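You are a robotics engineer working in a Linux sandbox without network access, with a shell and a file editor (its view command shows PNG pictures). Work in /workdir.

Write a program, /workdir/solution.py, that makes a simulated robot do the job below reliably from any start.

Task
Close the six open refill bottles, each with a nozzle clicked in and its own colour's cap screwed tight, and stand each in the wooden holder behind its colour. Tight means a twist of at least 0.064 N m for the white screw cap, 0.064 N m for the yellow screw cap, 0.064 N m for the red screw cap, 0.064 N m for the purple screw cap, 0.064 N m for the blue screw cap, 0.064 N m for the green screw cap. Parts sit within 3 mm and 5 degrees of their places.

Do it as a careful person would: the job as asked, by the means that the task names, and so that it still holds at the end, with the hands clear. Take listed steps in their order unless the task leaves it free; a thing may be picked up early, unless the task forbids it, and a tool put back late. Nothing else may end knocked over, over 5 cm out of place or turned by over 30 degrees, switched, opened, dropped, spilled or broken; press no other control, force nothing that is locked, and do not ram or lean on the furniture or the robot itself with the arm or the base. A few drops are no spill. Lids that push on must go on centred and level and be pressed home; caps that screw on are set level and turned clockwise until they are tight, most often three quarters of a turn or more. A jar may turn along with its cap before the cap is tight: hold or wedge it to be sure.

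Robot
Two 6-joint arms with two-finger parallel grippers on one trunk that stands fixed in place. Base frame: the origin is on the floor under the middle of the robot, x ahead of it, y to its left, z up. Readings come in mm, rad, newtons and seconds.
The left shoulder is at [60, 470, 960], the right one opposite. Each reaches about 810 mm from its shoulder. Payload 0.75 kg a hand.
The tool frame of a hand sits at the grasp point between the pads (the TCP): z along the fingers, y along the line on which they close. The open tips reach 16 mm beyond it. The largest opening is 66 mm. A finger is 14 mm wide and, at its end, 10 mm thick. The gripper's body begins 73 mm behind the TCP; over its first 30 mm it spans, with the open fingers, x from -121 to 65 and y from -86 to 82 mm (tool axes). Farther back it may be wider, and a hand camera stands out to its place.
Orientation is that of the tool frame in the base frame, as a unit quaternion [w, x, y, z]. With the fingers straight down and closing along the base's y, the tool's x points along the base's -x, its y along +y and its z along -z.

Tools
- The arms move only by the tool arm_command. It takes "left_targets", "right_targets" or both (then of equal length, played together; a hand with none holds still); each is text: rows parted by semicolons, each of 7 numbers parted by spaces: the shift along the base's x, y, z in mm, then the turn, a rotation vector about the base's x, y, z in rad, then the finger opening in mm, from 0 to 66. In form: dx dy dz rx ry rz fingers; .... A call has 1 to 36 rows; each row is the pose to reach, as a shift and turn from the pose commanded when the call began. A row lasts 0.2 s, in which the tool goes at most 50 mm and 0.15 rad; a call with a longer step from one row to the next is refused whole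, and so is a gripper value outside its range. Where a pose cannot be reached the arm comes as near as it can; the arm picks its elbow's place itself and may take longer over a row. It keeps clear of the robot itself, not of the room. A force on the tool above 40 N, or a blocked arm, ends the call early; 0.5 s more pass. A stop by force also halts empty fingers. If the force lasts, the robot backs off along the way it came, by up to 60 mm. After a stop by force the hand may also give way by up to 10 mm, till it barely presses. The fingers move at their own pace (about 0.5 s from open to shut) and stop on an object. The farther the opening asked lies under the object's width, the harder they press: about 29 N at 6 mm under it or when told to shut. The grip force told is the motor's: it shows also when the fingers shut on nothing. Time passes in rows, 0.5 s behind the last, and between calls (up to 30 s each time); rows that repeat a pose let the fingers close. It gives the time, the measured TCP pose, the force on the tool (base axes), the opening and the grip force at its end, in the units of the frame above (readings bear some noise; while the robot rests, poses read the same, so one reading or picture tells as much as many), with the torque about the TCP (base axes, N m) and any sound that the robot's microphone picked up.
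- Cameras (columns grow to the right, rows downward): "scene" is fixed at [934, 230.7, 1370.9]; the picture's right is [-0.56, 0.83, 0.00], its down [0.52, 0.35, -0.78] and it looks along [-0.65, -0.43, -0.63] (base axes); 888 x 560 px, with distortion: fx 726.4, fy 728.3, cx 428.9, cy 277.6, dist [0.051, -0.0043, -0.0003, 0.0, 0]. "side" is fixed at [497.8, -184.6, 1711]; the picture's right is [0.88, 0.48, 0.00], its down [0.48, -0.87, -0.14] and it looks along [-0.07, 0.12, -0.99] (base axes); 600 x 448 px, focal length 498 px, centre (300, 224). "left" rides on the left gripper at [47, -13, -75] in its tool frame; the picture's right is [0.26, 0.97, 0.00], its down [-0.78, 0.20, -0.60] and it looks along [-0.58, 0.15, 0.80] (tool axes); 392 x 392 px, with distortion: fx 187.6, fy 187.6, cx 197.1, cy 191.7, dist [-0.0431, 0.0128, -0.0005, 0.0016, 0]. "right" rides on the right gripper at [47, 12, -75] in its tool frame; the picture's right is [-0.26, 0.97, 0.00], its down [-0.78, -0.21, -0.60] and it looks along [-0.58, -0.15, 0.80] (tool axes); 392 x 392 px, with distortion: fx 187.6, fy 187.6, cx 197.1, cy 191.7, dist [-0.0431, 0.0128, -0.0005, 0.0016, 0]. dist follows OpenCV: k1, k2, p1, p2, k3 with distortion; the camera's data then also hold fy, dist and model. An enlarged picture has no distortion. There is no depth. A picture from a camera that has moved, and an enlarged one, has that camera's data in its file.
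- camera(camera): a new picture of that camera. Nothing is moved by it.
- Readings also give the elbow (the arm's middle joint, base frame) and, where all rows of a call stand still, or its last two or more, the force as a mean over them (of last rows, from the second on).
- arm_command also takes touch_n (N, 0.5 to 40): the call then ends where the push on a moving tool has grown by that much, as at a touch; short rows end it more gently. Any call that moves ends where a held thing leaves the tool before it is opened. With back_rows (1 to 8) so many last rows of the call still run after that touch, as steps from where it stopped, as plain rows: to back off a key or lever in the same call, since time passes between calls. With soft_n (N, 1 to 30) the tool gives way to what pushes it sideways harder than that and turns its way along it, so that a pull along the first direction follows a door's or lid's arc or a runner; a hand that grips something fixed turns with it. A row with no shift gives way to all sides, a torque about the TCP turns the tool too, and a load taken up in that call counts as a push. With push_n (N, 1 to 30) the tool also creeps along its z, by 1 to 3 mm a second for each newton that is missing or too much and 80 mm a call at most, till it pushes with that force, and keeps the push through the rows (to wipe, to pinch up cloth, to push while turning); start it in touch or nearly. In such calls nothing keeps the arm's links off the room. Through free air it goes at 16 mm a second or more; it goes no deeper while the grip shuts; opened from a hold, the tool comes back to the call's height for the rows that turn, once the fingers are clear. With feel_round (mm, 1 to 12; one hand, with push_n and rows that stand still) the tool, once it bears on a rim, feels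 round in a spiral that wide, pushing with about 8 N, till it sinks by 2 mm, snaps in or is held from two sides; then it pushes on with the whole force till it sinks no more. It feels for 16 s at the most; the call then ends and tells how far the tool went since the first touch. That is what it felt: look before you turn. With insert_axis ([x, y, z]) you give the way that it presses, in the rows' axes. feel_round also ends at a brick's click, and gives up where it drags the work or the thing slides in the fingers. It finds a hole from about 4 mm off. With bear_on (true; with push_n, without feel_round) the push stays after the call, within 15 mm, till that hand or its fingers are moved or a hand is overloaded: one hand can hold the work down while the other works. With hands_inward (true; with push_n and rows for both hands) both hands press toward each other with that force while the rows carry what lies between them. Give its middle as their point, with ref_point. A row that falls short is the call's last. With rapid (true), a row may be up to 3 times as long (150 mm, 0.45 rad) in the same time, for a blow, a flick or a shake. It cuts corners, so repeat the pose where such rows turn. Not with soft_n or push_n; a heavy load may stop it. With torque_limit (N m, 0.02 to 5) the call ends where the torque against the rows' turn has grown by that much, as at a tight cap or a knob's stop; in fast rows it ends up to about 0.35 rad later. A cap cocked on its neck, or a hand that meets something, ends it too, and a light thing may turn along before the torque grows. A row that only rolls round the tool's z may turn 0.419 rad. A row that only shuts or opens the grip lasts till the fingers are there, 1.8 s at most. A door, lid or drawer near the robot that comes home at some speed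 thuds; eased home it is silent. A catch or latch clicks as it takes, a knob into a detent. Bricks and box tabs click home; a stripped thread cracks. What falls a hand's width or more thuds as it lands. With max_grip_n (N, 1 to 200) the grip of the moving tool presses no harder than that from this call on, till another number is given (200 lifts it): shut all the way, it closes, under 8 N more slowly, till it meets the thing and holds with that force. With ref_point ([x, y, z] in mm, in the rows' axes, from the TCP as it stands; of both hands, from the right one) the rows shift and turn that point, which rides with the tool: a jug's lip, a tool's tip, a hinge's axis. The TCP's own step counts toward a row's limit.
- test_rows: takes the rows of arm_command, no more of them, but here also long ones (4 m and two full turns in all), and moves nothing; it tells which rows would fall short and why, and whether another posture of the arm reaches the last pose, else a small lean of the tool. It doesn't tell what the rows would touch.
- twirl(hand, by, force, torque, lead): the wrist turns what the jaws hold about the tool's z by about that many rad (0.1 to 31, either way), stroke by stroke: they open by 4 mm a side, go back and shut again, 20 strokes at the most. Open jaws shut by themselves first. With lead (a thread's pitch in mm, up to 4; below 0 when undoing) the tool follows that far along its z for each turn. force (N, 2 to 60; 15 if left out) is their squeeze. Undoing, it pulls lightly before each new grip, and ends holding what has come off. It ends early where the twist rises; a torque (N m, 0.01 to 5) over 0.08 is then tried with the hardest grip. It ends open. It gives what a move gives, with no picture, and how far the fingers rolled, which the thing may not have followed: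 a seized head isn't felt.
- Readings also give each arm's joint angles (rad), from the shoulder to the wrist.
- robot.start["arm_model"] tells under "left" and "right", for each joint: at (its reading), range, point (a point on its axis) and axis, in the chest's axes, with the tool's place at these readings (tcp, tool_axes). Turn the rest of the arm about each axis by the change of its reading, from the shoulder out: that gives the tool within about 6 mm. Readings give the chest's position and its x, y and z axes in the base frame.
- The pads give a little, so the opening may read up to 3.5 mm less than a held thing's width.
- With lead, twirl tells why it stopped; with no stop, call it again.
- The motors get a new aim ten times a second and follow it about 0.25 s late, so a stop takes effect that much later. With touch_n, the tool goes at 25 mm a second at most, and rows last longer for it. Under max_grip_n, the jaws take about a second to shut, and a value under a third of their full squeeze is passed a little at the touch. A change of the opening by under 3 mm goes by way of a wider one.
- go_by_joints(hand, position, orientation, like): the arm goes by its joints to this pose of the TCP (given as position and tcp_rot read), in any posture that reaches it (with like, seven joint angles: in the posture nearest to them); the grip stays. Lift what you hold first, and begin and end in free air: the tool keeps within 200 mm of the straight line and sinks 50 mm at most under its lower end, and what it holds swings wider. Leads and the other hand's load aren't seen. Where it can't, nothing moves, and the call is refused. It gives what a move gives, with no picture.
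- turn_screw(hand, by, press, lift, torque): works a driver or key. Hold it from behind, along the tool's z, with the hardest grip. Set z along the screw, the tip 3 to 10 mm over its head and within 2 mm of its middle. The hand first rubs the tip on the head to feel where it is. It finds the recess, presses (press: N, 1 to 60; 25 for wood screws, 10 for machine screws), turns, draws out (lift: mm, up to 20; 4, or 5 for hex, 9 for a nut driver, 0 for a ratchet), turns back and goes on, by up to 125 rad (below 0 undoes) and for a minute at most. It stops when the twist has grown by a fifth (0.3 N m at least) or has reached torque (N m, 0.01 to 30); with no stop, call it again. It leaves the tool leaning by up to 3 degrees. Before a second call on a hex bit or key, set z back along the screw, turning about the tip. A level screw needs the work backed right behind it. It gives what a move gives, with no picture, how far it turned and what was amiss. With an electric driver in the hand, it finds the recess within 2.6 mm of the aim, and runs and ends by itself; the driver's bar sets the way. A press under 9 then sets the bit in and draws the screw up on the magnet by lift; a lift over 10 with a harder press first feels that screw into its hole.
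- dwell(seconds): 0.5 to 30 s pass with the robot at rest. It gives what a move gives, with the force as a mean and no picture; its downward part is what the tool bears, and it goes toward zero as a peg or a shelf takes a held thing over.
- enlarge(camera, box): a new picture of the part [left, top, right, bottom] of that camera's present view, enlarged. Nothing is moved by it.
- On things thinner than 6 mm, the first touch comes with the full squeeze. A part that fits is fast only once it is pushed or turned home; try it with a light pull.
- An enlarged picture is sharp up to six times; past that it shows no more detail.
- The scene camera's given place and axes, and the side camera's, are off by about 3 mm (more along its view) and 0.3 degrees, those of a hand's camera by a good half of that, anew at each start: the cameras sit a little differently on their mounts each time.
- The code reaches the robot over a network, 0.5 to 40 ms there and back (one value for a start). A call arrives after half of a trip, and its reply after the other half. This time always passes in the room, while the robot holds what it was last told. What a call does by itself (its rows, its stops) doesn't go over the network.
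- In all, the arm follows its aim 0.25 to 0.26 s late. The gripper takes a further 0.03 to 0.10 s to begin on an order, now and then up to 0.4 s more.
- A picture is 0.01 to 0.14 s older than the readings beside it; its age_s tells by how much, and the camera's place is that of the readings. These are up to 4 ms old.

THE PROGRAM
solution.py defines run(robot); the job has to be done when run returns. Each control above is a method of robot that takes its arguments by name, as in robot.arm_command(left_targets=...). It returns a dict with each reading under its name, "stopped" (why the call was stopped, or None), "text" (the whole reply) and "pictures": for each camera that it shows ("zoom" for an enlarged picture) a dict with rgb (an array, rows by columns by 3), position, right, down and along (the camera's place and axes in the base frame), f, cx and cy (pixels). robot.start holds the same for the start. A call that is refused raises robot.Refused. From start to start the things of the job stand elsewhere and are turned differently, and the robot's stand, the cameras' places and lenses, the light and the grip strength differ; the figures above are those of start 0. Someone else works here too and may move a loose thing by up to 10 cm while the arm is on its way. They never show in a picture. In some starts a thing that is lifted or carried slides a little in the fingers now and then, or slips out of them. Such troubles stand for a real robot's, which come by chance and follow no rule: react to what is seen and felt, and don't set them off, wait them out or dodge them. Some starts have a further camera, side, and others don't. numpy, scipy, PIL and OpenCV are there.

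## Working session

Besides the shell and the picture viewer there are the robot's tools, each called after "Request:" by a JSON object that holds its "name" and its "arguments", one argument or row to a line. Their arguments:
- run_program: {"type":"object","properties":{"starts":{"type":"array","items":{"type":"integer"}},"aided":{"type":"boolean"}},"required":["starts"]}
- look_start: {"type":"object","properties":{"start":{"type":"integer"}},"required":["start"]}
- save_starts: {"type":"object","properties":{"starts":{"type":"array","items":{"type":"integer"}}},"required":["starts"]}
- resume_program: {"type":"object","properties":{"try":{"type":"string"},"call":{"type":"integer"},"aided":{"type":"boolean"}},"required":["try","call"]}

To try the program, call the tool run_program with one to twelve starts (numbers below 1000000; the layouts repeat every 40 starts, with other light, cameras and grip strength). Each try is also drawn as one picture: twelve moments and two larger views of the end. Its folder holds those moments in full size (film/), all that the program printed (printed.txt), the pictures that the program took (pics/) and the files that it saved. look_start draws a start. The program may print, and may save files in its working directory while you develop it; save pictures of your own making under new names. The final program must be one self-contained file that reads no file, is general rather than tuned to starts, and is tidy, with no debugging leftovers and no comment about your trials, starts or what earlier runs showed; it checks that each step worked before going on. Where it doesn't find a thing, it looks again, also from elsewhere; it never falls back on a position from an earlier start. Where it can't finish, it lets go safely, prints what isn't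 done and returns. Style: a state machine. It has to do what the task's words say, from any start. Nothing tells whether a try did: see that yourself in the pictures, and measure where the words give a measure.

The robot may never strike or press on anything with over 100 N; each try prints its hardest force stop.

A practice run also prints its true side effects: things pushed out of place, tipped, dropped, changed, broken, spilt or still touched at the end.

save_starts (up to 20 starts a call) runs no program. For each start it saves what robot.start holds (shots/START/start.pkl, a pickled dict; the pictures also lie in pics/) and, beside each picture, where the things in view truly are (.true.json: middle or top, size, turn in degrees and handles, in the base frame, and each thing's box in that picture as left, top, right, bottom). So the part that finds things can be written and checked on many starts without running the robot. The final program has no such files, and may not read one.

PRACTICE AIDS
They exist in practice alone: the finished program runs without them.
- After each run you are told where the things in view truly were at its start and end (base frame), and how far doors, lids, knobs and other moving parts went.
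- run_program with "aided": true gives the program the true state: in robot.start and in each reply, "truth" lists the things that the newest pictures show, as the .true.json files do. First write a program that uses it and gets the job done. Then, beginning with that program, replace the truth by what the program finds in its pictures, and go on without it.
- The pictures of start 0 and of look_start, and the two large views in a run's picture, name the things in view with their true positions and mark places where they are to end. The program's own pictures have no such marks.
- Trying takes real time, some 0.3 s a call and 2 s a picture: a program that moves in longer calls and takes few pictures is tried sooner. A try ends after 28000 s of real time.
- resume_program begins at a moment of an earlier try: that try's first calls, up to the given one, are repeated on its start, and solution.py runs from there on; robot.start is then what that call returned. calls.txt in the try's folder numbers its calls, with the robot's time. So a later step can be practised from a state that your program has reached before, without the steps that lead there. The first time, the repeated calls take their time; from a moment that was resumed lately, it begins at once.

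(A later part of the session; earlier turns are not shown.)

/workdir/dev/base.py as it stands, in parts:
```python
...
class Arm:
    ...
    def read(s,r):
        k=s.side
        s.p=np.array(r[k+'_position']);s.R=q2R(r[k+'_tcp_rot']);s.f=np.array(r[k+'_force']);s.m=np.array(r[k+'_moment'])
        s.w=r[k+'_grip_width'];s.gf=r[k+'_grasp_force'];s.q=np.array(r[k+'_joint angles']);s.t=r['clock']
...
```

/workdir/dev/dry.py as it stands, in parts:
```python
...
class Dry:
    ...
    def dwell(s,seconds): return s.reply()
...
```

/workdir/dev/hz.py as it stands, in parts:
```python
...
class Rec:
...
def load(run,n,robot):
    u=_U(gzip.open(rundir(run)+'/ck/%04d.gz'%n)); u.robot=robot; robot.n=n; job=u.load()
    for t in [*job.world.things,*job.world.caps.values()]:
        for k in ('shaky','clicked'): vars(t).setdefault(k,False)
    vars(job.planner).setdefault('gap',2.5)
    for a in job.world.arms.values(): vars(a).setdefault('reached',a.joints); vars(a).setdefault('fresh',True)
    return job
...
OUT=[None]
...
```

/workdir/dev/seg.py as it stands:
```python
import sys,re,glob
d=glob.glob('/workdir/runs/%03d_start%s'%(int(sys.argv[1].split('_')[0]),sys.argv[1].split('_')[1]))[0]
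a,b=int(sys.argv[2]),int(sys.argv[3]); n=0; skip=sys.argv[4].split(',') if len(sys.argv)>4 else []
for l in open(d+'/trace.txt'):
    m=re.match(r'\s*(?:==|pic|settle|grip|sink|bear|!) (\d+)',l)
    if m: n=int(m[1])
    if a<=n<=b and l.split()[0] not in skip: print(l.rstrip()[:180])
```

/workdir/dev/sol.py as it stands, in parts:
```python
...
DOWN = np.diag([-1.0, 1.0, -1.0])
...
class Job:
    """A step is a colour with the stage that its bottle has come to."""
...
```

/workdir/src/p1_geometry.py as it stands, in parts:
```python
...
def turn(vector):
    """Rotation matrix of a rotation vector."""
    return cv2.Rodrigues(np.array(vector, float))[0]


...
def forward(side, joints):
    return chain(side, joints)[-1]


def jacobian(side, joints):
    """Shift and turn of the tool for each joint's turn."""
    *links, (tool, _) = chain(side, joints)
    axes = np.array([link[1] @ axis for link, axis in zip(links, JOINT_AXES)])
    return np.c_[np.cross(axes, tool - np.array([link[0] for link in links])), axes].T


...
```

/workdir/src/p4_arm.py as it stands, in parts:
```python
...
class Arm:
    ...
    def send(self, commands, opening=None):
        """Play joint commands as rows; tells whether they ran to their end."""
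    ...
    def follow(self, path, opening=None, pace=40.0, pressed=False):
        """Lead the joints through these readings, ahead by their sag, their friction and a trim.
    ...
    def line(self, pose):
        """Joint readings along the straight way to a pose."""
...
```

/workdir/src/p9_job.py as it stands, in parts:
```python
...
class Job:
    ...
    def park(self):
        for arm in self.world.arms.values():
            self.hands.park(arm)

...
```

```bash
cd /workdir/dev; python3 - <<'E'
from hz import *
np.set_printoptions(precision=1,suppress=True,linewidth=220,formatter={'float':lambda v:'%5.1f'%v})
D=pickle.load(open('/tmp/fr.pk','rb'))
S=[s for s in D['036_start52','right'] if 786<=s['n']<=830]
e0=np.mean([s['c']-s['q'] for s in S if s['f'][2]<3],0); p0=forward('right',S[3]['q'])[0]
print(S[3]['q'],jacobian('right',S[3]['q'])[:3])
for a,b in zip(S,S[1:]):
    print(b['n'],len(b['rows']),'%.1f'%(b['t']-a['t']),'dc',(b['c']-a['c'])[:5]*1e3,'dq',(b['q']-a['q'])[:5]*1e3,'e',(b['c']-b['q']-e0)[:5]*1e3,'p',forward('right',b['q'])[0]-p0,'fz',b['f'][2])
E
python3 seg.py 036_52 786 830 pic | cut -c1-100
```

```text
[  0.5   0.6   1.4   0.1   1.3   2.7] [[-233.8 -76.0 -268.6 -88.4 -175.8   0.0]
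 [408.5 -41.1 -145.3 171.9 -91.8   0.0]
 [  0.0 -470.6 -257.0  10.5  23.3  -0.0]]
788 12 3.7 dc [-337.0  57.4 -52.6  90.1 128.0] dq [-338.5  20.5 -45.6  93.9 130.0] e [  0.3  23.6 -12.9   1.8   6.5] p [ -2.8  -4.5  29.6] fz -0.5
790 0 1.4 dc [  0.0   0.0   0.0   0.0   0.0] dq [ -0.3   0.1  -0.5   1.8  -0.2] e [  0.6  23.4 -12.4  -0.1   6.7] p [ -2.7  -4.2  29.7] fz -1.3
792 2 1.4 dc [  9.1  42.7  47.8  -8.0 -88.8] dq [  8.5  42.7  29.5  -6.9 -82.1] e [  1.2  23.5   5.9  -1.2   0.0] p [  0.0   0.0   0.0] fz 1.2
793 1 0.7 dc [ -6.4   0.2  10.5  -0.2  -2.4] dq [ -2.6   2.4   7.4   0.8  -2.8] e [ -2.6  21.2   9.1  -2.2   0.4] p [ -1.2  -1.8  -3.1] fz 0.6
796 1 1.6 dc [  0.0  32.8  32.7  -1.3 -64.8] dq [ -0.4  36.0  25.5  -4.8 -51.7] e [ -2.2  18.1  16.3   1.3 -12.7] p [ -1.9  -3.6 -27.7] fz 1.4
799 1 1.4 dc [  0.0 -31.7   7.8   7.0 -13.7] dq [ -0.7  -3.3  10.0   3.3 -16.8] e [ -1.5 -10.3  14.1   5.1  -9.6] p [ -1.6  -3.2 -29.0] fz -0.8
800 6 1.8 dc [  4.6  44.3   6.0   0.3 -18.9] dq [  0.1   1.2  10.4   2.9 -23.3] e [  3.0  32.8   9.7   2.5  -5.2] p [ -0.9  -2.3 -32.7] fz 9.6
801 5 1.6 dc [ -0.1 -41.7 -16.2  -2.2  25.9] dq [  1.1  -0.0  -6.1   2.3  23.1] e [  1.8  -8.8  -0.4  -2.1  -2.5] p [ -3.6  -2.6 -30.5] fz -2.0
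802 1 0.7 dc [ -0.4  -1.5  -6.8  -3.9   3.5] dq [  0.3  -4.1  -3.9  -3.3   1.4] e [  1.1  -6.3  -3.3  -2.7  -0.4] p [ -2.1  -2.3 -27.7] fz -1.3
803 7 2.0 dc [ -4.2  47.3  12.7  -1.2 -24.0] dq [ -0.2   7.1   0.0  -1.4 -19.0] e [ -2.9  34.0   9.4  -2.5  -5.4] p [  0.7  -1.3 -31.5] fz 13.5
804 5 1.6 dc [ -0.0 -41.8 -14.4  -0.1  25.6] dq [ -0.6  -0.4  -0.5  -2.5  17.6] e [ -2.3  -7.4  -4.6   0.0   2.6] p [ -1.9  -3.5 -30.8] fz -1.5
805 1 0.7 dc [ -0.0  -4.3  -2.0   5.5   3.0] dq [ -0.0  -1.3  -1.1   3.3   3.7] e [ -2.3 -10.4  -5.5   2.2   1.9] p [ -2.4  -3.0 -29.8] fz -1.8
806 1 0.7 dc [  0.0  -3.0  -0.9  -0.5  -4.3] dq [ -0.4  -5.4  -0.5   2.8  -0.2] e [ -1.9  -7.9  -6.0  -1.1  -2.3] p [ -1.8  -2.3 -27.1] fz -1.6
807 7 2.0 dc [  0.5  47.3  14.9  -6.4 -22.8] dq [  0.6   5.7   4.4  -8.1 -23.3] e [ -2.0  33.7   4.6   0.6  -1.7] p [  1.0  -2.4 -31.4] fz 10.5
808 5 1.6 dc [  0.3 -41.8 -14.6   2.3  25.6] dq [ -1.3  -0.5  -1.6   4.3  19.7] e [ -0.4  -7.5  -8.4  -1.4   4.1] p [ -2.1  -3.7 -30.3] fz -2.3
809 1 0.7 dc [  5.1  -2.2  -4.2   0.3   3.3] dq [  0.6  -1.4  -9.6   0.3   8.3] e [  4.1  -8.3  -3.0  -1.5  -0.9] p [ -0.8  -2.6 -27.1] fz -1.7
810 1 0.8 dc [  0.9  -0.7  12.6  -0.0  -8.6] dq [  0.5  -1.4   2.4  -1.0  -6.5] e [  4.5  -7.6   7.2  -0.5  -3.0] p [ -0.2  -2.2 -27.2] fz -0.5
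811 1 0.7 dc [  0.4  28.6   3.1   1.0   5.1] dq [  2.1  -0.1   3.5   0.1   1.3] e [  2.8  21.2   6.7   0.4   0.7] p [ -1.9  -2.0 -27.9] fz 0.7
812 3 1.2 dc [ -5.2  17.7   7.7   0.4 -25.8] dq [ -2.1   9.2   0.7  -1.1 -12.5] e [ -0.2  29.6  13.8   1.8 -12.5] p [ -0.3  -2.5 -32.7] fz 11.6
813 4 1.3 dc [ -0.6 -42.1  -7.4   0.5  25.5] dq [ -0.4  -5.0  -0.2   0.9  14.4] e [ -0.5  -7.5   6.6   1.4  -1.3] p [ -2.2  -3.5 -30.0] fz -1.3
816 1 1.5 dc [  4.5  -4.0  -0.1   0.9  -5.9] dq [ -0.3  -4.0   0.7   3.6  -2.9] e [  4.3  -7.5   5.8  -1.4  -4.4] p [ -1.7  -2.6 -28.3] fz -0.5
817 6 1.7 dc [  1.2  44.9   7.3  -5.7 -21.1] dq [  3.5   7.0   3.1  -8.6 -18.5] e [  1.9  30.5  10.0   1.6  -7.0] p [ -0.2  -1.8 -32.8] fz 10.9
818 5 1.6 dc [ -3.5 -41.1 -16.5   2.9  26.4] dq [ -0.4  -0.7  -1.5   3.2  19.9] e [ -1.2  -9.9  -5.0   1.3  -0.5] p [ -3.3  -3.0 -31.6] fz -1.8
819 1 0.7 dc [ -2.7  -5.1  -4.4   3.1   0.2] dq [ -1.1  -4.1  -9.6   3.5   4.5] e [ -2.9 -10.8   0.2   0.9  -4.9] p [ -1.0  -1.5 -27.1] fz -1.9
820 1 0.8 dc [ -1.7  -0.9  12.5  -0.5  -7.9] dq [ -2.6  -6.7   8.4   0.2 -13.0] e [ -2.0  -4.9   4.3   0.2   0.2] p [  0.2  -2.3 -26.4] fz -1.3
821 1 0.7 dc [  4.5  33.7 -10.3  -3.3  12.4] dq [  0.6   7.3  -0.2  -0.6   8.4] e [  1.9  21.4  -5.8  -2.5   4.2] p [ -2.1  -3.3 -29.6] fz -0.1
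822 1 0.8 dc [  0.3 -29.5  -3.0   0.0   0.3] dq [ -0.8  -0.6  -6.9  -0.7   4.8] e [  3.1  -7.5  -1.9  -1.7  -0.4] p [ -0.7  -3.1 -27.5] fz -1.7
823 7 1.9 dc [  1.3  40.8  20.2   0.3 -30.5] dq [  2.7   4.3   4.9  -2.6 -21.9] e [  1.6  29.0  13.4   1.1  -8.9] p [  0.9  -1.4 -31.3] fz 11.5
824 4 1.4 dc [ -2.8 -42.1  -7.4   2.9  25.4] dq [ -0.6  -5.5   1.5   4.4  10.4] e [ -0.6  -7.7   4.4  -0.3   6.1] p [ -1.0  -1.8 -28.8] fz -1.3
825 6 1.8 dc [  0.1  45.0   5.8  -4.0 -18.8] dq [  2.2   5.1   5.8  -9.1 -10.4] e [ -2.8  32.2   4.4   4.8  -2.3] p [ -1.1  -2.7 -33.0] fz 9.1
826 5 1.5 dc [ -0.5 -42.1 -14.7   2.3  25.3] dq [ -2.1  -0.3  -5.3   7.0  21.6] e [ -1.2  -9.6  -5.0   0.2   1.4] p [ -3.5  -3.5 -30.9] fz -2.1
827 1 0.8 dc [ -1.0  -5.8  -0.6   1.0  -9.1] dq [ -0.6  -6.5  -3.0   1.1  -6.3] e [ -1.6  -8.9  -2.6   0.0  -1.4] p [ -0.8  -2.2 -27.3] fz -1.6
828 1 0.7 dc [ -0.4  28.6   9.6  -0.2   4.5] dq [ -1.3   0.3   3.0   1.0  -1.1] e [ -0.7  19.5   3.9  -1.1   4.2] p [ -1.3  -2.9 -28.2] fz 0.7
829 3 1.1 dc [  4.6  17.3   7.5  -4.4 -23.6] dq [  3.5   6.1   5.4  -7.7 -19.9] e [  0.5  30.7   6.0   2.2   0.5] p [ -0.1  -2.2 -32.9] fz 11.1
830 5 1.6 dc [ -2.9 -40.9 -17.0   2.7  26.5] dq [ -1.8  -0.3  -9.2   5.4  30.6] e [ -0.6  -9.9  -1.8  -0.5  -3.5] p [ -2.8  -3.3 -29.7] fz -1.8
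   settle 793 [ 0.57  0.66 -0.28] [ 0.08 -0.03  0.01] fz 0.6
   peer wC:[-1.9 -1.7 -0.7]t1/0 wB:[-1.2 -2.1 0.0]t0/0 local [ 5.13  0.07 18.72] [-7.52 -0.35]
   settle 796 [-0.14 -1.11  0.65] [-0.45  0.34 -0.06] fz 1.4
   peer wC:[-2.1 -2.0 -1.1]t0/1 wB:[-1.2 -2.1 0.0]t0/0 local [ 5.15  0.08 18.65] [-7.47 -0.36]
   settle 799 [ 0.12 -0.56 -0.83] [-0.02 -0.03  0.12] fz -0.8
   sink 800 7.0 False [0.84 0.67 8.  ] f [-0.9 -1.9  9.6]
   settle 802 [-0.41  0.3   0.47] [ 0.08 -0.07  0.1 ] fz -1.3
   sink 803 7.0 False [2.45 1.68 9.25] f [-2.7 -1.1 13.5]
   settle 806 [-0.2   0.38  1.03] [ 0.19  0.02 -0.06] fz -1.6
   sink 807 7.0 False [2.89 0.62 9.39] f [-0.5 -1.2 10.5]
   settle 811 [-0.34  0.55  0.25] [-0.03 -0.05  0.03] fz 0.7
   sink 812 7.0 False [1.41 0.23 7.99] f [ 0.2 -0.8 11.6]
   peer wC:[-1.7 -2.2 0.3]t1/0 wB:[-1.4 -1.2 0.0]t0/0 local [ 5.16  0.09 18.62] [-7.45 -0.34]
   settle 816 [-0.14 -0.1  -0.24] [ 0.12  0.08 -0.12] fz -0.5
   sink 817 7.0 False [1.48 0.9  7.91] f [-0.6 -1.2 10.9]
   settle 822 [ 0.58 -0.46  0.66] [-0.08  0.06  0.02] fz -1.7
   sink 823 7.0 False [2.51 1.37 9.45] f [-1.6 -1.1 11.5]
   settle 824 [ 0.44  0.49 -0.68] [ 0.18 -0.21 -0.  ] fz -1.3
   sink 825 7.0 False [ 0.49 -0.07  7.82] f [-1.2 -1.4  9.1]
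   settle 828 [ 0.27 -0.06 -0.03] [ 0.11 -0.04  0.03] fz 0.7
   sink 829 7.0 False [1.52 0.6  7.91] f [ 0.2  0.7 11.1]
```

```bash
cd /workdir; cat > dev/x37.py <<'E'
from hz import *
def run(robot):
    robot=Rec(robot); OUT[0]=open('trace.txt','w'); job=Job(robot); W=job.world; a=W.arms['right']; log=[]
    job.hands.park(W.arms['left'])
    def step(tag,dq,rows=1):
        q,c=a.joints,a.command
        a.send(list(np.linspace(c,c+np.array(dq)*1e-3,rows+1)[1:])); log.append((tag,np.array(dq,float),(a.joints-q)*1e3,a.joints,a.force,robot.last['clock']))
    def wait():
        q=a.joints; a.read(robot.dwell(seconds=1.0)); log.append(('wait',np.zeros(6),(a.joints-q)*1e3,a.joints,a.force,robot.last['clock']))
    rng=np.random.default_rng(1)
    for p in ([470,-230,900],[400,-30,900]):
        a.follow(a.line((np.array(p,float),turn(Z*0.5)@DOWN))); wait(); wait()
        for j,size in ((4,2),(3,2),(2,3),(0,2),(1,5)):
            for s in [1]*6+[-1]*8+[1]*4 if j!=1 else [-1]*10+[1]*12+[-1]*2:
                dq=np.zeros(6); dq[j]=s*size; step('j%d'%j,dq)
            wait()
    pickle.dump(log,open('x.pk','wb'))
E
cat > solution.py <<'E'
import sys; sys.path.insert(0,'/workdir/dev')
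from x37 import run
E
```

```text
(no output)
```

Request:
{"name": "run_program", "arguments": {
  "starts": [52],
  "aided": true
}}

```text
start 52: the program ran to its end; ended at 171 s after 209 calls; force stops 0; side effects: none; picture: runs/037_start52/film.png
truly, at the start (base frame, mm): wooden bottle holder middle [480.0, -45.0, 762.0], turned -91.0 degrees; white refill bottle middle [473.0, -233.0, 785.0], turned -96.0 degrees; yellow refill bottle middle [385.0, 31.0, 785.0], turned -6.0 degrees; red refill bottle middle [392.0, -347.0, 785.0], turned -101.0 degrees; purple refill bottle middle [398.0, -46.0, 785.0], turned -65.0 degrees; blue refill bottle middle [384.0, -259.0, 785.0], turned -97.0 degrees; green refill bottle middle [383.0, -170.0, 785.0], turned -89.0 degrees; dropper nozzle middle [452.0, -282.0, 770.0], turned -85.0 degrees; white screw cap middle [393.0, -115.0, 770.0], turned -6.0 degrees; dropper nozzle middle [455.0, -316.0, 770.0], turned -85.0 degrees; yellow screw cap middle [327.0, -258.0, 770.0], turned -97.0 degrees; dropper nozzle middle [458.0, -350.0, 770.0], turned -85.0 degrees; red screw cap middle [375.0, 88.0, 770.0], turned -78.0 degrees; dropper nozzle middle [486.0, -280.0, 770.0], turned -85.0 degrees; purple screw cap middle [319.0, -336.0, 770.0], turned -87.0 degrees; dropper nozzle middle [489.0, -313.0, 770.0], turned -85.0 degrees
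truly, at the end (base frame, mm): wooden bottle holder middle [480.0, -45.0, 762.0], turned -91.0 degrees; white refill bottle middle [473.0, -233.0, 785.0], turned -96.0 degrees; yellow refill bottle middle [385.0, 31.0, 785.0], turned -6.0 degrees; red refill bottle middle [392.0, -347.0, 785.0], turned -101.0 degrees; purple refill bottle middle [398.0, -46.0, 785.0], turned -65.0 degrees; blue refill bottle middle [384.0, -259.0, 785.0], turned -97.0 degrees; green refill bottle middle [383.0, -170.0, 785.0], turned -89.0 degrees; dropper nozzle middle [452.0, -282.0, 770.0], turned -85.0 degrees; white screw cap middle [393.0, -115.0, 770.0], turned -6.0 degrees; dropper nozzle middle [455.0, -316.0, 770.0], turned -85.0 degrees; yellow screw cap middle [327.0, -258.0, 770.0], turned -97.0 degrees; dropper nozzle middle [458.0, -350.0, 770.0], turned -85.0 degrees; red screw cap middle [375.0, 88.0, 770.0], turned -78.0 degrees; dropper nozzle middle [486.0, -280.0, 770.0], turned -85.0 degrees; purple screw cap middle [319.0, -336.0, 770.0], turned -87.0 degrees; dropper nozzle middle [489.0, -313.0, 770.0], turned -85.0 degrees
```

```bash
cd /workdir; python3 - <<'E'
import pickle,numpy as np,itertools,glob
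np.set_printoptions(linewidth=250,formatter={'float':lambda v:'%4.1f'%v})
L=pickle.load(open(sorted(glob.glob('runs/*/x.pk'))[-1],'rb'))
for tag,g in itertools.groupby(L,key=lambda e:e[0]):
    g=list(g); d=np.array([e[2] for e in g])
    if tag=='wait': print('wait',d.sum(0)); continue
    j=int(tag[1]); print(tag,'cmd',np.array([e[1][j] for e in g])); print('   got',d[:,j]); print('   others rms',np.sqrt((d**2).mean(0)),'sum',d.sum(0))
E
```

```text
wait [-0.3  1.9 -3.1  0.8 -1.7 -1.4]
j4 cmd [ 2.0  2.0  2.0  2.0  2.0  2.0 -2.0 -2.0 -2.0 -2.0 -2.0 -2.0 -2.0 -2.0  2.0  2.0  2.0  2.0]
   got [-0.0 -2.3  3.3  0.3  3.9 11.9  0.9 -6.7  0.0 -6.2 -0.1 -0.1  0.0 -4.0 -0.0 -0.9  0.1 -0.0]
   others rms [ 0.6  1.3  2.0  1.0  3.9  0.5] sum [ 3.2  6.9 -9.5  1.3 -0.2 -0.7]
wait [ 0.4  0.1  0.2 -1.0 -0.0  0.3]
j3 cmd [ 2.0  2.0  2.0  2.0  2.0  2.0 -2.0 -2.0 -2.0 -2.0 -2.0 -2.0 -2.0 -2.0  2.0  2.0  2.0  2.0]
   got [ 0.0  4.0  1.1  0.6  0.0  5.7  0.0 -0.0  0.0 -0.5 -8.3 -0.1 -0.0 -0.6 -0.0  0.0 -0.0 -0.0]
   others rms [ 0.2  0.2  0.4  2.6  1.3  0.5] sum [ 0.0  0.7  0.2  2.0  9.0  1.7]
wait [ 0.3 -0.2 -0.1 -0.7 -0.6  0.2]
j2 cmd [ 3.0  3.0  3.0  3.0  3.0  3.0 -3.0 -3.0 -3.0 -3.0 -3.0 -3.0 -3.0 -3.0  3.0  3.0  3.0  3.0]
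   got [ 0.0  2.2  5.5  2.1  1.9  0.2 -0.2  0.1  0.3 -5.2 -1.8 -4.9 -2.4 -6.2 -0.7  5.6  0.2  0.0]
   others rms [ 0.2  0.3  3.1  1.0  3.5  0.2] sum [ 0.1  1.1 -3.4  1.4  1.2 -0.1]
wait [ 0.0 -0.2  1.3  0.0 -0.7  0.0]
j0 cmd [ 2.0  2.0  2.0  2.0  2.0  2.0 -2.0 -2.0 -2.0 -2.0 -2.0 -2.0 -2.0 -2.0  2.0  2.0  2.0  2.0]
   got [ 0.5  2.3  2.7  1.7  1.6  0.2 -0.0 -0.1  0.0 -1.8 -2.1 -1.7 -3.3 -1.9  0.0  0.3  1.6  0.2]
   others rms [ 1.6  0.2  0.7  1.2  1.6  2.5] sum [ 0.4  1.0  4.0  3.2 -2.0 -1.4]
wait [ 0.2  0.1  0.2 -0.2 -0.0 -0.7]
j1 cmd [-5.0 -5.0 -5.0 -5.0 -5.0 -5.0 -5.0 -5.0 -5.0 -5.0  5.0  5.0  5.0  5.0  5.0  5.0  5.0  5.0  5.0  5.0  5.0  5.0 -5.0 -5.0]
   got [-0.1 -0.2 -0.3 -4.3 -0.4 -7.6 -4.0 -5.2 -1.1 -8.9 -1.8  0.3 -0.2  0.3 -0.1  3.6  1.9  7.3  2.4  8.6  4.0  4.1  1.2  0.0]
   others rms [ 0.5  4.0  0.6  1.7  2.8  2.2] sum [ 3.2 -0.3  5.0  0.7  0.5 -5.1]
wait [-0.5  5.1 -8.8 -0.3  3.4  1.2]
j4 cmd [ 2.0  2.0  2.0  2.0  2.0  2.0 -2.0 -2.0 -2.0 -2.0 -2.0 -2.0 -2.0 -2.0  2.0  2.0  2.0  2.0]
   got [ 1.5 -0.1 21.0 -0.1  0.2 -0.1 -0.1 -0.1 -0.1  0.5  1.0  0.3 -3.5 -0.2 -0.1  0.0 -0.2  0.0]
   others rms [ 0.1  2.6  5.1  0.7  5.0  1.6] sum [-0.4 17.4 -31.6 -4.3 19.9  7.5]
wait [-0.1  0.7 -0.3 -0.0  0.2 -0.0]
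j3 cmd [ 2.0  2.0  2.0  2.0  2.0  2.0 -2.0 -2.0 -2.0 -2.0 -2.0 -2.0 -2.0 -2.0  2.0  2.0  2.0  2.0]
   got [ 0.2  0.0  5.4  0.0  6.1  0.6  0.0 -0.6 -0.0 -0.2 -1.7 -0.0 -9.7 -0.5  0.0  0.1  4.9  1.2]
   others rms [ 0.3  0.4  2.2  3.2  2.3  0.4] sum [ 0.1  0.8  1.0  5.8 -2.9 -1.0]
wait [ 0.2 -0.3  1.3 -0.6 -0.3  0.1]
j2 cmd [ 3.0  3.0  3.0  3.0  3.0  3.0 -3.0 -3.0 -3.0 -3.0 -3.0 -3.0 -3.0 -3.0  3.0  3.0  3.0  3.0]
   got [ 5.7  6.9 -0.4  8.5 -3.5  0.0 -0.5 -5.5 -1.3  0.0 -7.5 -0.3 -2.5 -0.2  0.1 -0.0  2.2  5.6]
   others rms [ 0.2  0.6  4.1  0.9  3.3  0.4] sum [ 0.0  1.3  7.4  0.3 -1.3 -0.0]
wait [-0.1 -0.3  1.3  0.5 -0.3 -0.1]
j0 cmd [ 2.0  2.0  2.0  2.0  2.0  2.0 -2.0 -2.0 -2.0 -2.0 -2.0 -2.0 -2.0 -2.0  2.0  2.0  2.0  2.0]
   got [-0.2  1.0  2.4  1.9  2.9  2.1  0.4 -0.1 -2.2 -0.8 -3.1 -1.0 -0.8 -4.0 -0.2  0.0  1.6  0.6]
   others rms [ 1.8  0.4  1.7  0.6  2.7  1.6] sum [ 0.7  1.3 -7.2 -1.5  9.3 -0.4]
wait [ 0.1  0.2 -0.1  0.0 -0.2  0.0]
j1 cmd [-5.0 -5.0 -5.0 -5.0 -5.0 -5.0 -5.0 -5.0 -5.0 -5.0  5.0  5.0  5.0  5.0  5.0  5.0  5.0  5.0  5.0  5.0  5.0  5.0 -5.0 -5.0]
   got [ 0.0 -0.3 -0.6 -0.5 -0.5 -1.0 -8.6 -3.9 -4.5 -11.4  0.0 -0.8 -0.3  0.0  0.5 -0.5  5.2  9.9  2.8  1.2  8.1  2.1  0.4 -0.2]
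   others rms [ 0.4  4.3  2.6  0.9  3.7  1.3] sum [ 2.3 -2.7  0.7  1.7  2.9 -0.7]
wait [ 0.1  0.6 -1.9  0.0  1.6  0.0]
```

```bash
cd /workdir; ls; wc -l src/*.py; cat solution.py; ls dev; ls tries 2>/dev/null | tail -20
```

```text
dev
pics
runs
shots
solution.py
src
start0
view
   181 src/p1_geometry.py
   142 src/p2_shapes.py
   158 src/p3_belief.py
   223 src/p3c_views.py
   182 src/p4_arm.py
   215 src/p5_sight.py
   174 src/p6_find.py
   319 src/p7_plan.py
   330 src/p8_hands.py
   304 src/p9_job.py
  2228 total
import sys; sys.path.insert(0,'/workdir/dev')
from x37 import run
__pycache__
arm2.py
base.py
bench.py
build.py
cache
cal.py
cal2.py
cal3.py
col.py
d1.py
d2.py
d3.py
d4.py
d5.py
d6.py
d7.py
d8.py
d9.py
dabs.py
dry.py
dv.py
e.py
ed.py
fine.py
fing.py
fr.py
hunt.py
hz.py
id1.py
id2.py
inhand.py
kin.py
lag1.py
lam.py
lam2.py
lay.py
layouts.pkl
meas.py
moves.py
peers.py
plate.py
plot.py
pnp.py
prof.py
prof2.py
seg.py
sheet.py
side1.py
slides.py
sol.py
st.py
swings.py
t1.py
t2.py
t3.py
t4.py
t5.py
t6.py
t7.py
tr.py
unproj.py
vis.py
x30.py
x32.py
x37.py
yaws.py
```

```bash
cd /workdir; cat src/p1_geometry.py src/p2_shapes.py src/p3_belief.py
```

```text
import collections
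import contextlib
import itertools

import cv2
import numpy as np
from scipy.optimize import linear_sum_assignment
from scipy.spatial import ConvexHull
from scipy.spatial.transform import Rotation

# ---------------------------------------------------------------------------
# Geometry. Lengths are in mm, angles in rad; a pose is (position, axes).
# ---------------------------------------------------------------------------

X, Y, Z = np.eye(3)
DOWN = np.diag([-1.0, 1.0, -1.0])
TABLE = 750.0


def unit(v):
    return v / np.maximum(np.linalg.norm(v, axis=-1, keepdims=True), 1e-12)


def norm(v):
    return np.linalg.norm(v, axis=-1)


def turn(vector):
    """Rotation matrix of a rotation vector."""
    return cv2.Rodrigues(np.array(vector, float))[0]


def turn_of(axes):
    """Rotation vector of a rotation matrix."""
    return Rotation.from_matrix(axes).as_rotvec()


def swing(start, end):
    """The least rotation that takes one direction to another."""
    normal = np.cross(start, end)
    if norm(normal) < 1e-9:
        normal = np.cross(start, [0.6, 0.8, 0.1]) * 1e-9
    return turn(unit(normal) * np.arctan2(norm(normal), start @ end))


def compose(outer, inner):
    return outer[0] + (outer[1] @ inner[0][..., None])[..., 0], outer[1] @ inner[1]


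def invert(pose):
    return -pose[1].T @ pose[0], pose[1].T


def place(pose, points):
    return points @ pose[1].T + pose[0]


def gap(pose, origin):
    """Shift and turn that lead from origin to pose."""
    return np.r_[pose[0] - origin[0], turn_of(pose[1] @ origin[1].T)]


def shifted(pose, shift):
    return pose[0] + shift, pose[1]


def corners(xs, ys, zs):
    return np.array(list(itertools.product(xs, ys, zs)), float)


class Block:
    """A convex body, given by its corners."""

    def __init__(self, points):
        self.points = np.array(points, float)
        self.middle = self.points.mean(0)
        self.extent = norm(self.points - self.middle).max()
        self.planes = np.unique(ConvexHull(self.points).equations.round(5), axis=0)

    def distance(self, points):
        return (points @ self.planes[:, :3].T + self.planes[:, 3]).max(-1)

    def hides(self, points, eye, margin):
        """Which of the points does the body, grown by margin, hide from the eye?"""
        near = self.planes[:, :3] @ eye + self.planes[:, 3] - margin
        rate = (points - eye) @ self.planes[:, :3].T
        cross = -near / np.where(abs(rate) < 1e-9, 1e-9, rate)
        enter = np.where(rate < 0, cross, 0).max(-1)
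        return enter < np.where(rate < 0, 1, cross).min(-1).clip(max=1)


# ---------------------------------------------------------------------------
# The robot's build. Joint angles of the left arm are mirrored to the right's.
# ---------------------------------------------------------------------------

SIDES = ("left", "right")
SHOULDER = {"left": np.array([60.0, 470.0, 960.0]), "right": np.array([60.0, -470.0, 960.0])}
JOINT_SIGN = {"left": np.array([-1, 1, 1, -1, 1, -1]), "right": np.ones(6)}
JOINT_AXES = (Z, Y, Y, Z, Y, Z)
LINKS = np.array([[0, 0, 0], [59.55, 0, 300], [0, 0, 300], [0, 0, 0], [0, 0, 0], [0, 0, 199.7]])
JOINT_LOW = np.array([-3.05, -1.81, 0.28, -2.2, 0.12, -3.05])
JOINT_HIGH = np.array([3.05, 1.3, 3.1, 2.2, 2.2, 3.05])
MASSES = ((1, 0.8, (20, 0, 210)), (2, 0.8, (0, 0, 120)), (3, 0.41, (0, 0, -50)),
          (4, 0.115, (0, 0, 45)), (5, 0.6, (-12, 0, 95)))
OPEN = 66.0

BLADE = Block([[8.5, 0, 15], [-1.7, 0, 15], [8.5, 2, 15], [-1.7, 2, 15],
               [19, 5.5, -39], [19, 24, -39], [-21, 5.5, -39], [-21, 24, -39]])
KNUCKLE = Block([[19, 5.5, -38], [19, 25, -38], [-21, 5.5, -38], [-21, 25, -38],
                 [26, 6.5, -48], [26, 28, -48], [-28, 6.5, -54], [-28, 28, -54],
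                 [26, 7, -58], [26, 28, -58], [-19, 8, -73], [-19, 28, -73],
                 [19, 8, -68], [19, 28, -68]])
PALM = (Block(corners((-30, 30), (-86, 86), (-103, -73))),
        Block(corners((-121, -30), (-35, 35), (-150, -80))),
        Block(corners((-35, 35), (-45, 45), (-230, -103))))
LENS = Block(corners((30, 66), (-31, 31), (-103, -70)))
UPPER_ARM = Block(corners((-35, 75), (-45, 45), (-40, 330)))
FOREARM = Block(corners((-30, 30), (-45, 45), (-30, 330)))
BASE = Block(corners((-300, 182), (-620, 620), (765, 835)))


def chain(side, joints):
    """Poses of the six links, and of the tool."""
    poses, point, axes = [], SHOULDER[side], np.eye(3)
    for angle, axis, link in zip(joints, JOINT_AXES, LINKS):
        axes = axes @ turn(axis * angle)
        poses.append((point, axes))
        point = point + axes @ link
    return poses + [(point, axes)]


def forward(side, joints):
    return chain(side, joints)[-1]


def jacobian(side, joints):
    """Shift and turn of the tool for each joint's turn."""
    *links, (tool, _) = chain(side, joints)
    axes = np.array([link[1] @ axis for link, axis in zip(links, JOINT_AXES)])
    return np.c_[np.cross(axes, tool - np.array([link[0] for link in links])), axes].T


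def inverse(side, pose):
    """Joint angles for one or many tool poses, with the elbow up; NaN out of reach."""
    wrist = pose[0] - pose[1] @ LINKS[5] - SHOULDER[side]
    upper, fore = norm(LINKS[1]), norm(LINKS[2])
    kink = np.arctan2(LINKS[1, 0], LINKS[1, 2])
    cosine = (norm(wrist) ** 2 - upper ** 2 - fore ** 2) / (2 * upper * fore)
    bend = np.arccos(np.where(abs(cosine) > 1, np.nan, cosine))
    lean = (np.arctan2(norm(wrist[..., :2]), wrist[..., 2]) - kink
            - np.arctan2(fore * np.sin(bend), upper + fore * cosine))
    out, pitch = unit(wrist * [1, 1, 0]), (lean + bend + kink)[..., None]
    rest = np.stack([out * np.cos(pitch) - Z * np.sin(pitch), np.cross(Z, out),
                     out * np.sin(pitch) + Z * np.cos(pitch)], -2) @ pose[1]
    return np.stack([np.arctan2(out[..., 1], out[..., 0]), lean, bend + kink,
                     np.arctan2(rest[..., 1, 2], rest[..., 0, 2]), np.arccos(np.clip(rest[..., 2, 2], -1, 1)),
                     np.arctan2(rest[..., 2, 1], -rest[..., 2, 0])], -1)


def gravity_torque(side, joints):
    links = chain(side, joints)
    torque = np.zeros(6)
    for index, mass, centre in MASSES:
        point = place(links[index], np.array(centre, float))
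        for joint in range(1, index + 1):
            origin, axes = links[joint]
            axis, lever = axes @ JOINT_AXES[joint], point - origin
            torque[joint] += 9.81e-3 * mass * (lever[0] * axis[1] - lever[1] * axis[0])
    return torque


def finger_parts(opening):
    """The fingers' bodies, each with its (mirrored) pose in the tool frame."""
    return [(block, (Y * sign * opening / 2, np.diag([1.0, sign, 1.0])))
            for sign in (-1, 1) for block in (BLADE, KNUCKLE)]


def hand_parts(opening):
    return finger_parts(opening) + [(block, (np.zeros(3), np.eye(3))) for block in PALM]


# ---------------------------------------------------------------------------
# The shapes of the job's things. Each stands on its origin, z up.
# ---------------------------------------------------------------------------

class Lathe:
    """A solid of revolution: (radius, height) pairs from foot to top.

    Rings are further edges seen from above; slant is how far its top dips when it lies.
    """

    def __init__(self, profile, rings=(), slant=0.0):
        self.profile = np.array(profile, float)
        self.rings, self.slant = rings, slant
        self.radius, self.top = self.profile.max(0)
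        self.middle = Z * (self.profile[0, 1] + self.top) / 2
        self.extent = np.hypot(self.radius, self.top - self.middle[2])
        self.heights = np.maximum.accumulate(self.profile[:, 1]) + np.arange(len(profile)) * 1e-6

    def radius_at(self, height):
        return np.interp(height, self.heights, self.profile[:, 0], 0, 0)

    def lying(self, heading):
        """The pose in which it lies on the table, with its middle over the origin."""
        axes = turn(Z * heading) @ turn(Y * (np.pi / 2 + self.slant))
        height = (self.profile @ [np.cos(self.slant), np.sin(self.slant)]).max()
        return Z * (TABLE + height) - axes @ self.middle * [1, 1, 0], axes

    def hides(self, points, eye, margin=-0.25):
        """Which of the points does the solid, grown by margin, hide from the eye?"""
        rays = unit(eye - points)
        nearest = ((self.middle - points) * rays).sum(1)
        steps = (nearest[:, None] + np.linspace(-1, 1, 48) * self.extent).clip(min=0.8)
        probes = points[:, None] + rays[:, None] * steps[..., None]
        height = probes[..., 2]
        within = np.hypot(probes[..., 0], probes[..., 1]) < self.radius_at(height) + margin
        return (within & (height > self.heights[0] + 0.25) & (height < self.top - 0.25)).any(1)

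    def outline(self, eye, step):
        """Points, tangents and outward normals of the edges that the eye sees."""
        profile, away, bearing = self.profile, norm(eye[:2]) + 1e-6, np.arctan2(eye[1], eye[0])
        runs = np.diff(profile, axis=0)
        along = unit(runs)
        normals = np.c_[along[:, 1], -along[:, 0]]
        rows = []

        def add(at, angles, tangent, normal):
            rows.append(np.column_stack(np.broadcast_arrays(at[0], at[1], angles, *tangent, *normal)))

        def circle(radius):
            count = max(8, int(2 * np.pi * radius / step))
            return (np.arange(count) + 0.5) * 2 * np.pi / count

        for i, (radius, height) in enumerate(profile[:-1]):
            if normals[i, 0] > 1e-3:
                cosine = (radius - normals[i, 1] * (eye[2] - height) / normals[i, 0]) / away
                if abs(cosine) < 1:
                    count = max(1, round(norm(runs[i]) / step))
                    at = profile[i] + np.outer((np.arange(count) + 0.5) / count, runs[i])
                    for sign in (-1, 1):
                        add(at.T, sign * np.arccos(cosine), (*along[i], 0), normals[i])
            if i and along[i - 1] @ normals[i] > 0:
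                angles = circle(radius)
                facing = [n[0] * (away * np.cos(angles) - radius) + n[1] * (eye[2] - height) > 0
                          for n in normals[i - 1:i + 1]]
                add(profile[i], angles[facing[0] != facing[1]], (0, 0, 1), normals[i - 1] + normals[i])
        for ring in self.rings:
            if eye[2] > ring[1]:
                add(ring, circle(ring[0]), (0, 0, 1), (-1, 0))
        radius, height, angle, out, up, around, normal_out, normal_up = np.concatenate(rows).T
        radial = np.c_[np.cos(angle + bearing), np.sin(angle + bearing), 0 * angle]
        points = radial * radius[:, None] + np.outer(height, Z)
        tangents = radial * out[:, None] + np.outer(up, Z) + np.cross(Z, radial) * around[:, None]
        normals = radial * normal_out[:, None] + np.outer(normal_up, Z)
        seen = ~self.hides(points, eye)
        return points[seen], tangents[seen], normals[seen]

    def balls(self):
        """Centres and radii of balls that fill the solid, for clearance checks."""
        heights = np.arange(self.heights[0] + 2, self.top, 3.0)
        radii = np.minimum(self.radius_at(heights), self.top - heights + 1)
        return np.outer(heights, Z), radii


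class Rack:
    """The holder: x points from its labels to its holes, y along it."""
    half = np.array([27.0, 138.0, 0.0])
    top = 24.0
    floor = 6.0
    holes = np.c_[np.full(6, 6.0), (np.arange(6) - 2.5) * 45, np.full(6, 24.0)]
    hole_radius = 16.2
    labels = holes - X * 25.1
    label_half = np.array([5.6, 15.0, 0.0])
    middle = Z * 12
    extent = 142.0
    block = Block(corners((-27, 27), (-138, 138), (0, 24)))

    def hides(self, points, eye, margin=-0.25):
        return self.block.hides(points, eye, margin)

    def outline(self, eye, step):
        """Points, tangents and normals of the rims of the top, the labels and the holes."""
        rows = []
        for centre, half in [(Z * self.top, self.half)] + [(at, self.label_half) for at in self.labels]:
            for normal, tangent in ((X, Y), (-X, Y), (Y, X), (-Y, X)):
                length = half @ tangent - 1.5
                for run in np.linspace(-length, length, max(2, int(length / step))):
                    rows.append([centre + normal * half + tangent * run, tangent, normal])
        for angle in np.linspace(0, 2 * np.pi, max(12, int(80 / step)), endpoint=False):
            radial = np.array([np.cos(angle), np.sin(angle), 0])
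            rows += [[hole + radial * self.hole_radius, np.cross(Z, radial), -radial] for hole in self.holes]
        return np.array(rows).transpose(1, 0, 2)

    def balls(self):
        centres = corners(np.linspace(-23, 23, 7), np.linspace(-134, 134, 35), (20,))
        return centres, np.full(len(centres), 4.5)


BODY = [[0, 0], [12, 0], [13.4, 0.7], [14, 2], [14, 49.3], [13.4, 52.5], [11, 54.9], [8, 55.9], [7.45, 56.5]]
NECK = [[7.45, 70]]
PLUG = [[0, 0], [4.4, 0], [5.5, 2.5], [5.5, 7.9]]
SPOUT = [[7.3, 7.9], [7.3, 9.4], [6.0, 9.5], [6.0, 18.2], [2.45, 22.5], [1.3, 30.8], [0, 30.8]]
SHELL = [[12.3, 0], [13.3, 1.2], [13.2, 5], [12.7, 5.5], [12.3, 22], [11.2, 24.5], [6.9, 30],
         [6.2, 36], [4.9, 39], [0, 40.3]]
MOUTH = 70.0
NOZZLE_SEAT = MOUTH - PLUG[-1][1]
CAP_REST, CAP_SEAT, PITCH = 62.0, 56.0, 3.0
NOZZLE_FOOT = TABLE + 5.4


def raised(profile, height):
    return [[radius, z + height] for radius, z in profile]


BOTTLE = Lathe(BODY + NECK + [[0, MOUTH]], rings=[(5.6, MOUTH), BODY[-1]])
NOZZLE = Lathe(PLUG + SPOUT, slant=0.14)
RACKED_NOZZLE = Lathe([[0, PLUG[-1][1]]] + SPOUT)
CAP = Lathe([[0, 0]] + SHELL, slant=0.05)
PLUGGED_BOTTLE = Lathe(BODY + NECK + raised(SPOUT[1:], NOZZLE_SEAT), rings=[BODY[-1]])
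CLOSED_BOTTLE = Lathe(BODY[:-1] + raised(SHELL, CAP_SEAT))
HOLDER = Rack()


# ---------------------------------------------------------------------------
# What is known of the world: one Kalman filter over the arms' reading errors,
# the cameras' mounts and the poses of the things, fed by outlines in pictures.
# ---------------------------------------------------------------------------

class Belief:
    """The filter's mean and covariance, handed out in slices."""

    def __init__(self):
        self.mean, self.cov = np.zeros(0), np.zeros((0, 0))

    def claim(self, count):
        start = len(self.mean)
        self.mean, self.cov = np.pad(self.mean, (0, count)), np.pad(self.cov, (0, count))
        return slice(start, start + count)

    def restart(self, part, sigma):
        self.mean[part] = self.cov[part] = self.cov[:, part] = 0
        self.loosen(part, sigma)

    def loosen(self, part, sigma):
        self.cov[part, part] += np.diag(np.square(sigma))

    def copy(self):
        return self.mean.copy(), self.cov.copy()

    def restore(self, copy):
        self.mean, self.cov = (array.copy() for array in copy)

    def fade(self, part, sigma, keep):
        self.mean[part] *= keep
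        self.cov[part] *= keep
        self.cov[:, part] *= keep
        self.loosen(part, np.multiply(sigma, np.sqrt(1 - keep ** 2)))


def spread(shift, angle):
    return np.r_[np.broadcast_to(shift, 3), np.broadcast_to(angle, 3)]


def carried(slope, lever):
    """The slope of a pose, carried over to a point that is fixed to it."""
    return np.r_[slope[:3] + np.cross(slope[3:].T, lever).T, slope[3:]]


class Frame:
    """An uncertain pose, in the base frame or riding on a parent."""

    def __init__(self, belief, pose, sigma, parent=None):
        self.belief, self.part = belief, belief.claim(6)
        self.restart(pose, sigma, parent)

    def restart(self, pose, sigma, parent=None):
        self.origin, self.parent = pose, parent
        self.belief.restart(self.part, sigma)

    def local(self):
        error = self.belief.mean[self.part]
        return self.origin[0] + error[:3], turn(error[3:]) @ self.origin[1]

    def pose(self):
        return compose(self.parent.pose(), self.local()) if self.parent else self.local()

    def slope(self):
        """How the pose in the base frame changes with the filter's state."""
        slope, axes = np.zeros((6, len(self.belief.mean))), np.eye(3)
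        if self.parent:
            axes = self.parent.pose()[1]
            slope = carried(self.parent.slope(), axes @ self.local()[0])
        slope[:, self.part] = np.kron(np.eye(2), axes)
        return slope

    def hand_over(self, parent, sigma):
        """From now on ride on another parent (None: rest in the room)."""
        belief, pose, slope = self.belief, self.pose(), self.slope()
        if parent:
            outer = parent.pose()
            slope = np.kron(np.eye(2), outer[1].T) @ (slope - carried(parent.slope(), pose[0] - outer[0]))
            pose = compose(invert(outer), pose)
        cross = slope @ belief.cov
        belief.cov[self.part], belief.cov[:, self.part] = cross, cross.T
        belief.cov[self.part, self.part] = cross @ slope.T
        belief.mean[self.part] = 0
        belief.loosen(self.part, sigma)
        self.origin, self.parent = pose, parent


class Thing(Frame):
    """A part of the job: placed once it has been found, and seen until pictures lack it."""

    def __init__(self, belief, kind, colour, shape):
        super().__init__(belief, (np.zeros(3), np.eye(3)), np.zeros(6))
        self.kind, self.colour, self.shape = kind, colour, shape
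        self.placed = self.seen = self.shaky = self.clicked = False
        self.witnesses, self.misses = [], 0

    def __str__(self):
        return self.kind if self.kind in ("nozzle", "holder") else f"{self.colour} {self.kind}"

    def middle(self):
        return place(self.pose(), self.shape.middle)

    def whole(self):
        """Its shape with nothing of it sunk in the tray."""
        return NOZZLE if self.shape is RACKED_NOZZLE else self.shape

    def lean(self):
        return np.arccos(np.clip(self.pose()[1][2, 2], -1, 1))

    def lies(self):
        return self.lean() > 0.7

    def held(self):
        return isinstance(self.parent, Arm)

    def play(self):
        """How far it may have been nudged, or have slid in the fingers; only a shaky hold lets it swing."""
        if self.held() and self.shaky:
            return spread([2.5, 0.2, 2.5], [0.01, 0.07, 0.01])
        if self.held():
            return spread(0.3 + 2.2 * abs(self.local()[1][:, 2]), [0.005, 0.015, 0.005])
        if self.parent:
            return spread([1.5, 1.5, 0.5] if self.kind == "bottle" else [0.3, 0.3, 1.5], [0.02, 0.02, 0])
        if self.lies():
            return spread(3, [0.08, 0.08, 0.15])
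        return spread([3, 3, 0], [0, 0, 0.015 * (self.kind == "holder")])

    def turn_up(self, pose, sigma):
        """It has been found anew, by itself on the bench."""
        self.restart(pose, sigma)
        self.placed = self.seen = True
        self.witnesses, self.misses = [], 0

    def loosen(self, sigma):
        self.belief.loosen(self.part, sigma)

    def unsettle(self, camera, guess=None):
        """It is not quite where a camera should see it; only a hand's own camera sees a slide for sure."""
        if guess:
            self.belief.mean[self.part] = gap(guess, self.origin)
        if self.held() and camera is not self.parent.camera:
            self.belief.loosen(self.parent.slack, 2.5 * SLACK)
            self.loosen(0.4 * self.play())
        else:
            self.loosen(self.play())

    def confirm(self, eye):
        """A picture from this place shows it where it is thought to be."""
        self.seen, self.misses = True, 0
        if all(unit(eye - self.middle()) @ way < 0.96 for way in self.witnesses):
            self.witnesses.append(unit(eye - self.middle()))

    def miss(self):
        """A picture that should show it does not."""
        self.misses += 1
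        self.seen &= self.misses < min(2, len(self.witnesses))
```

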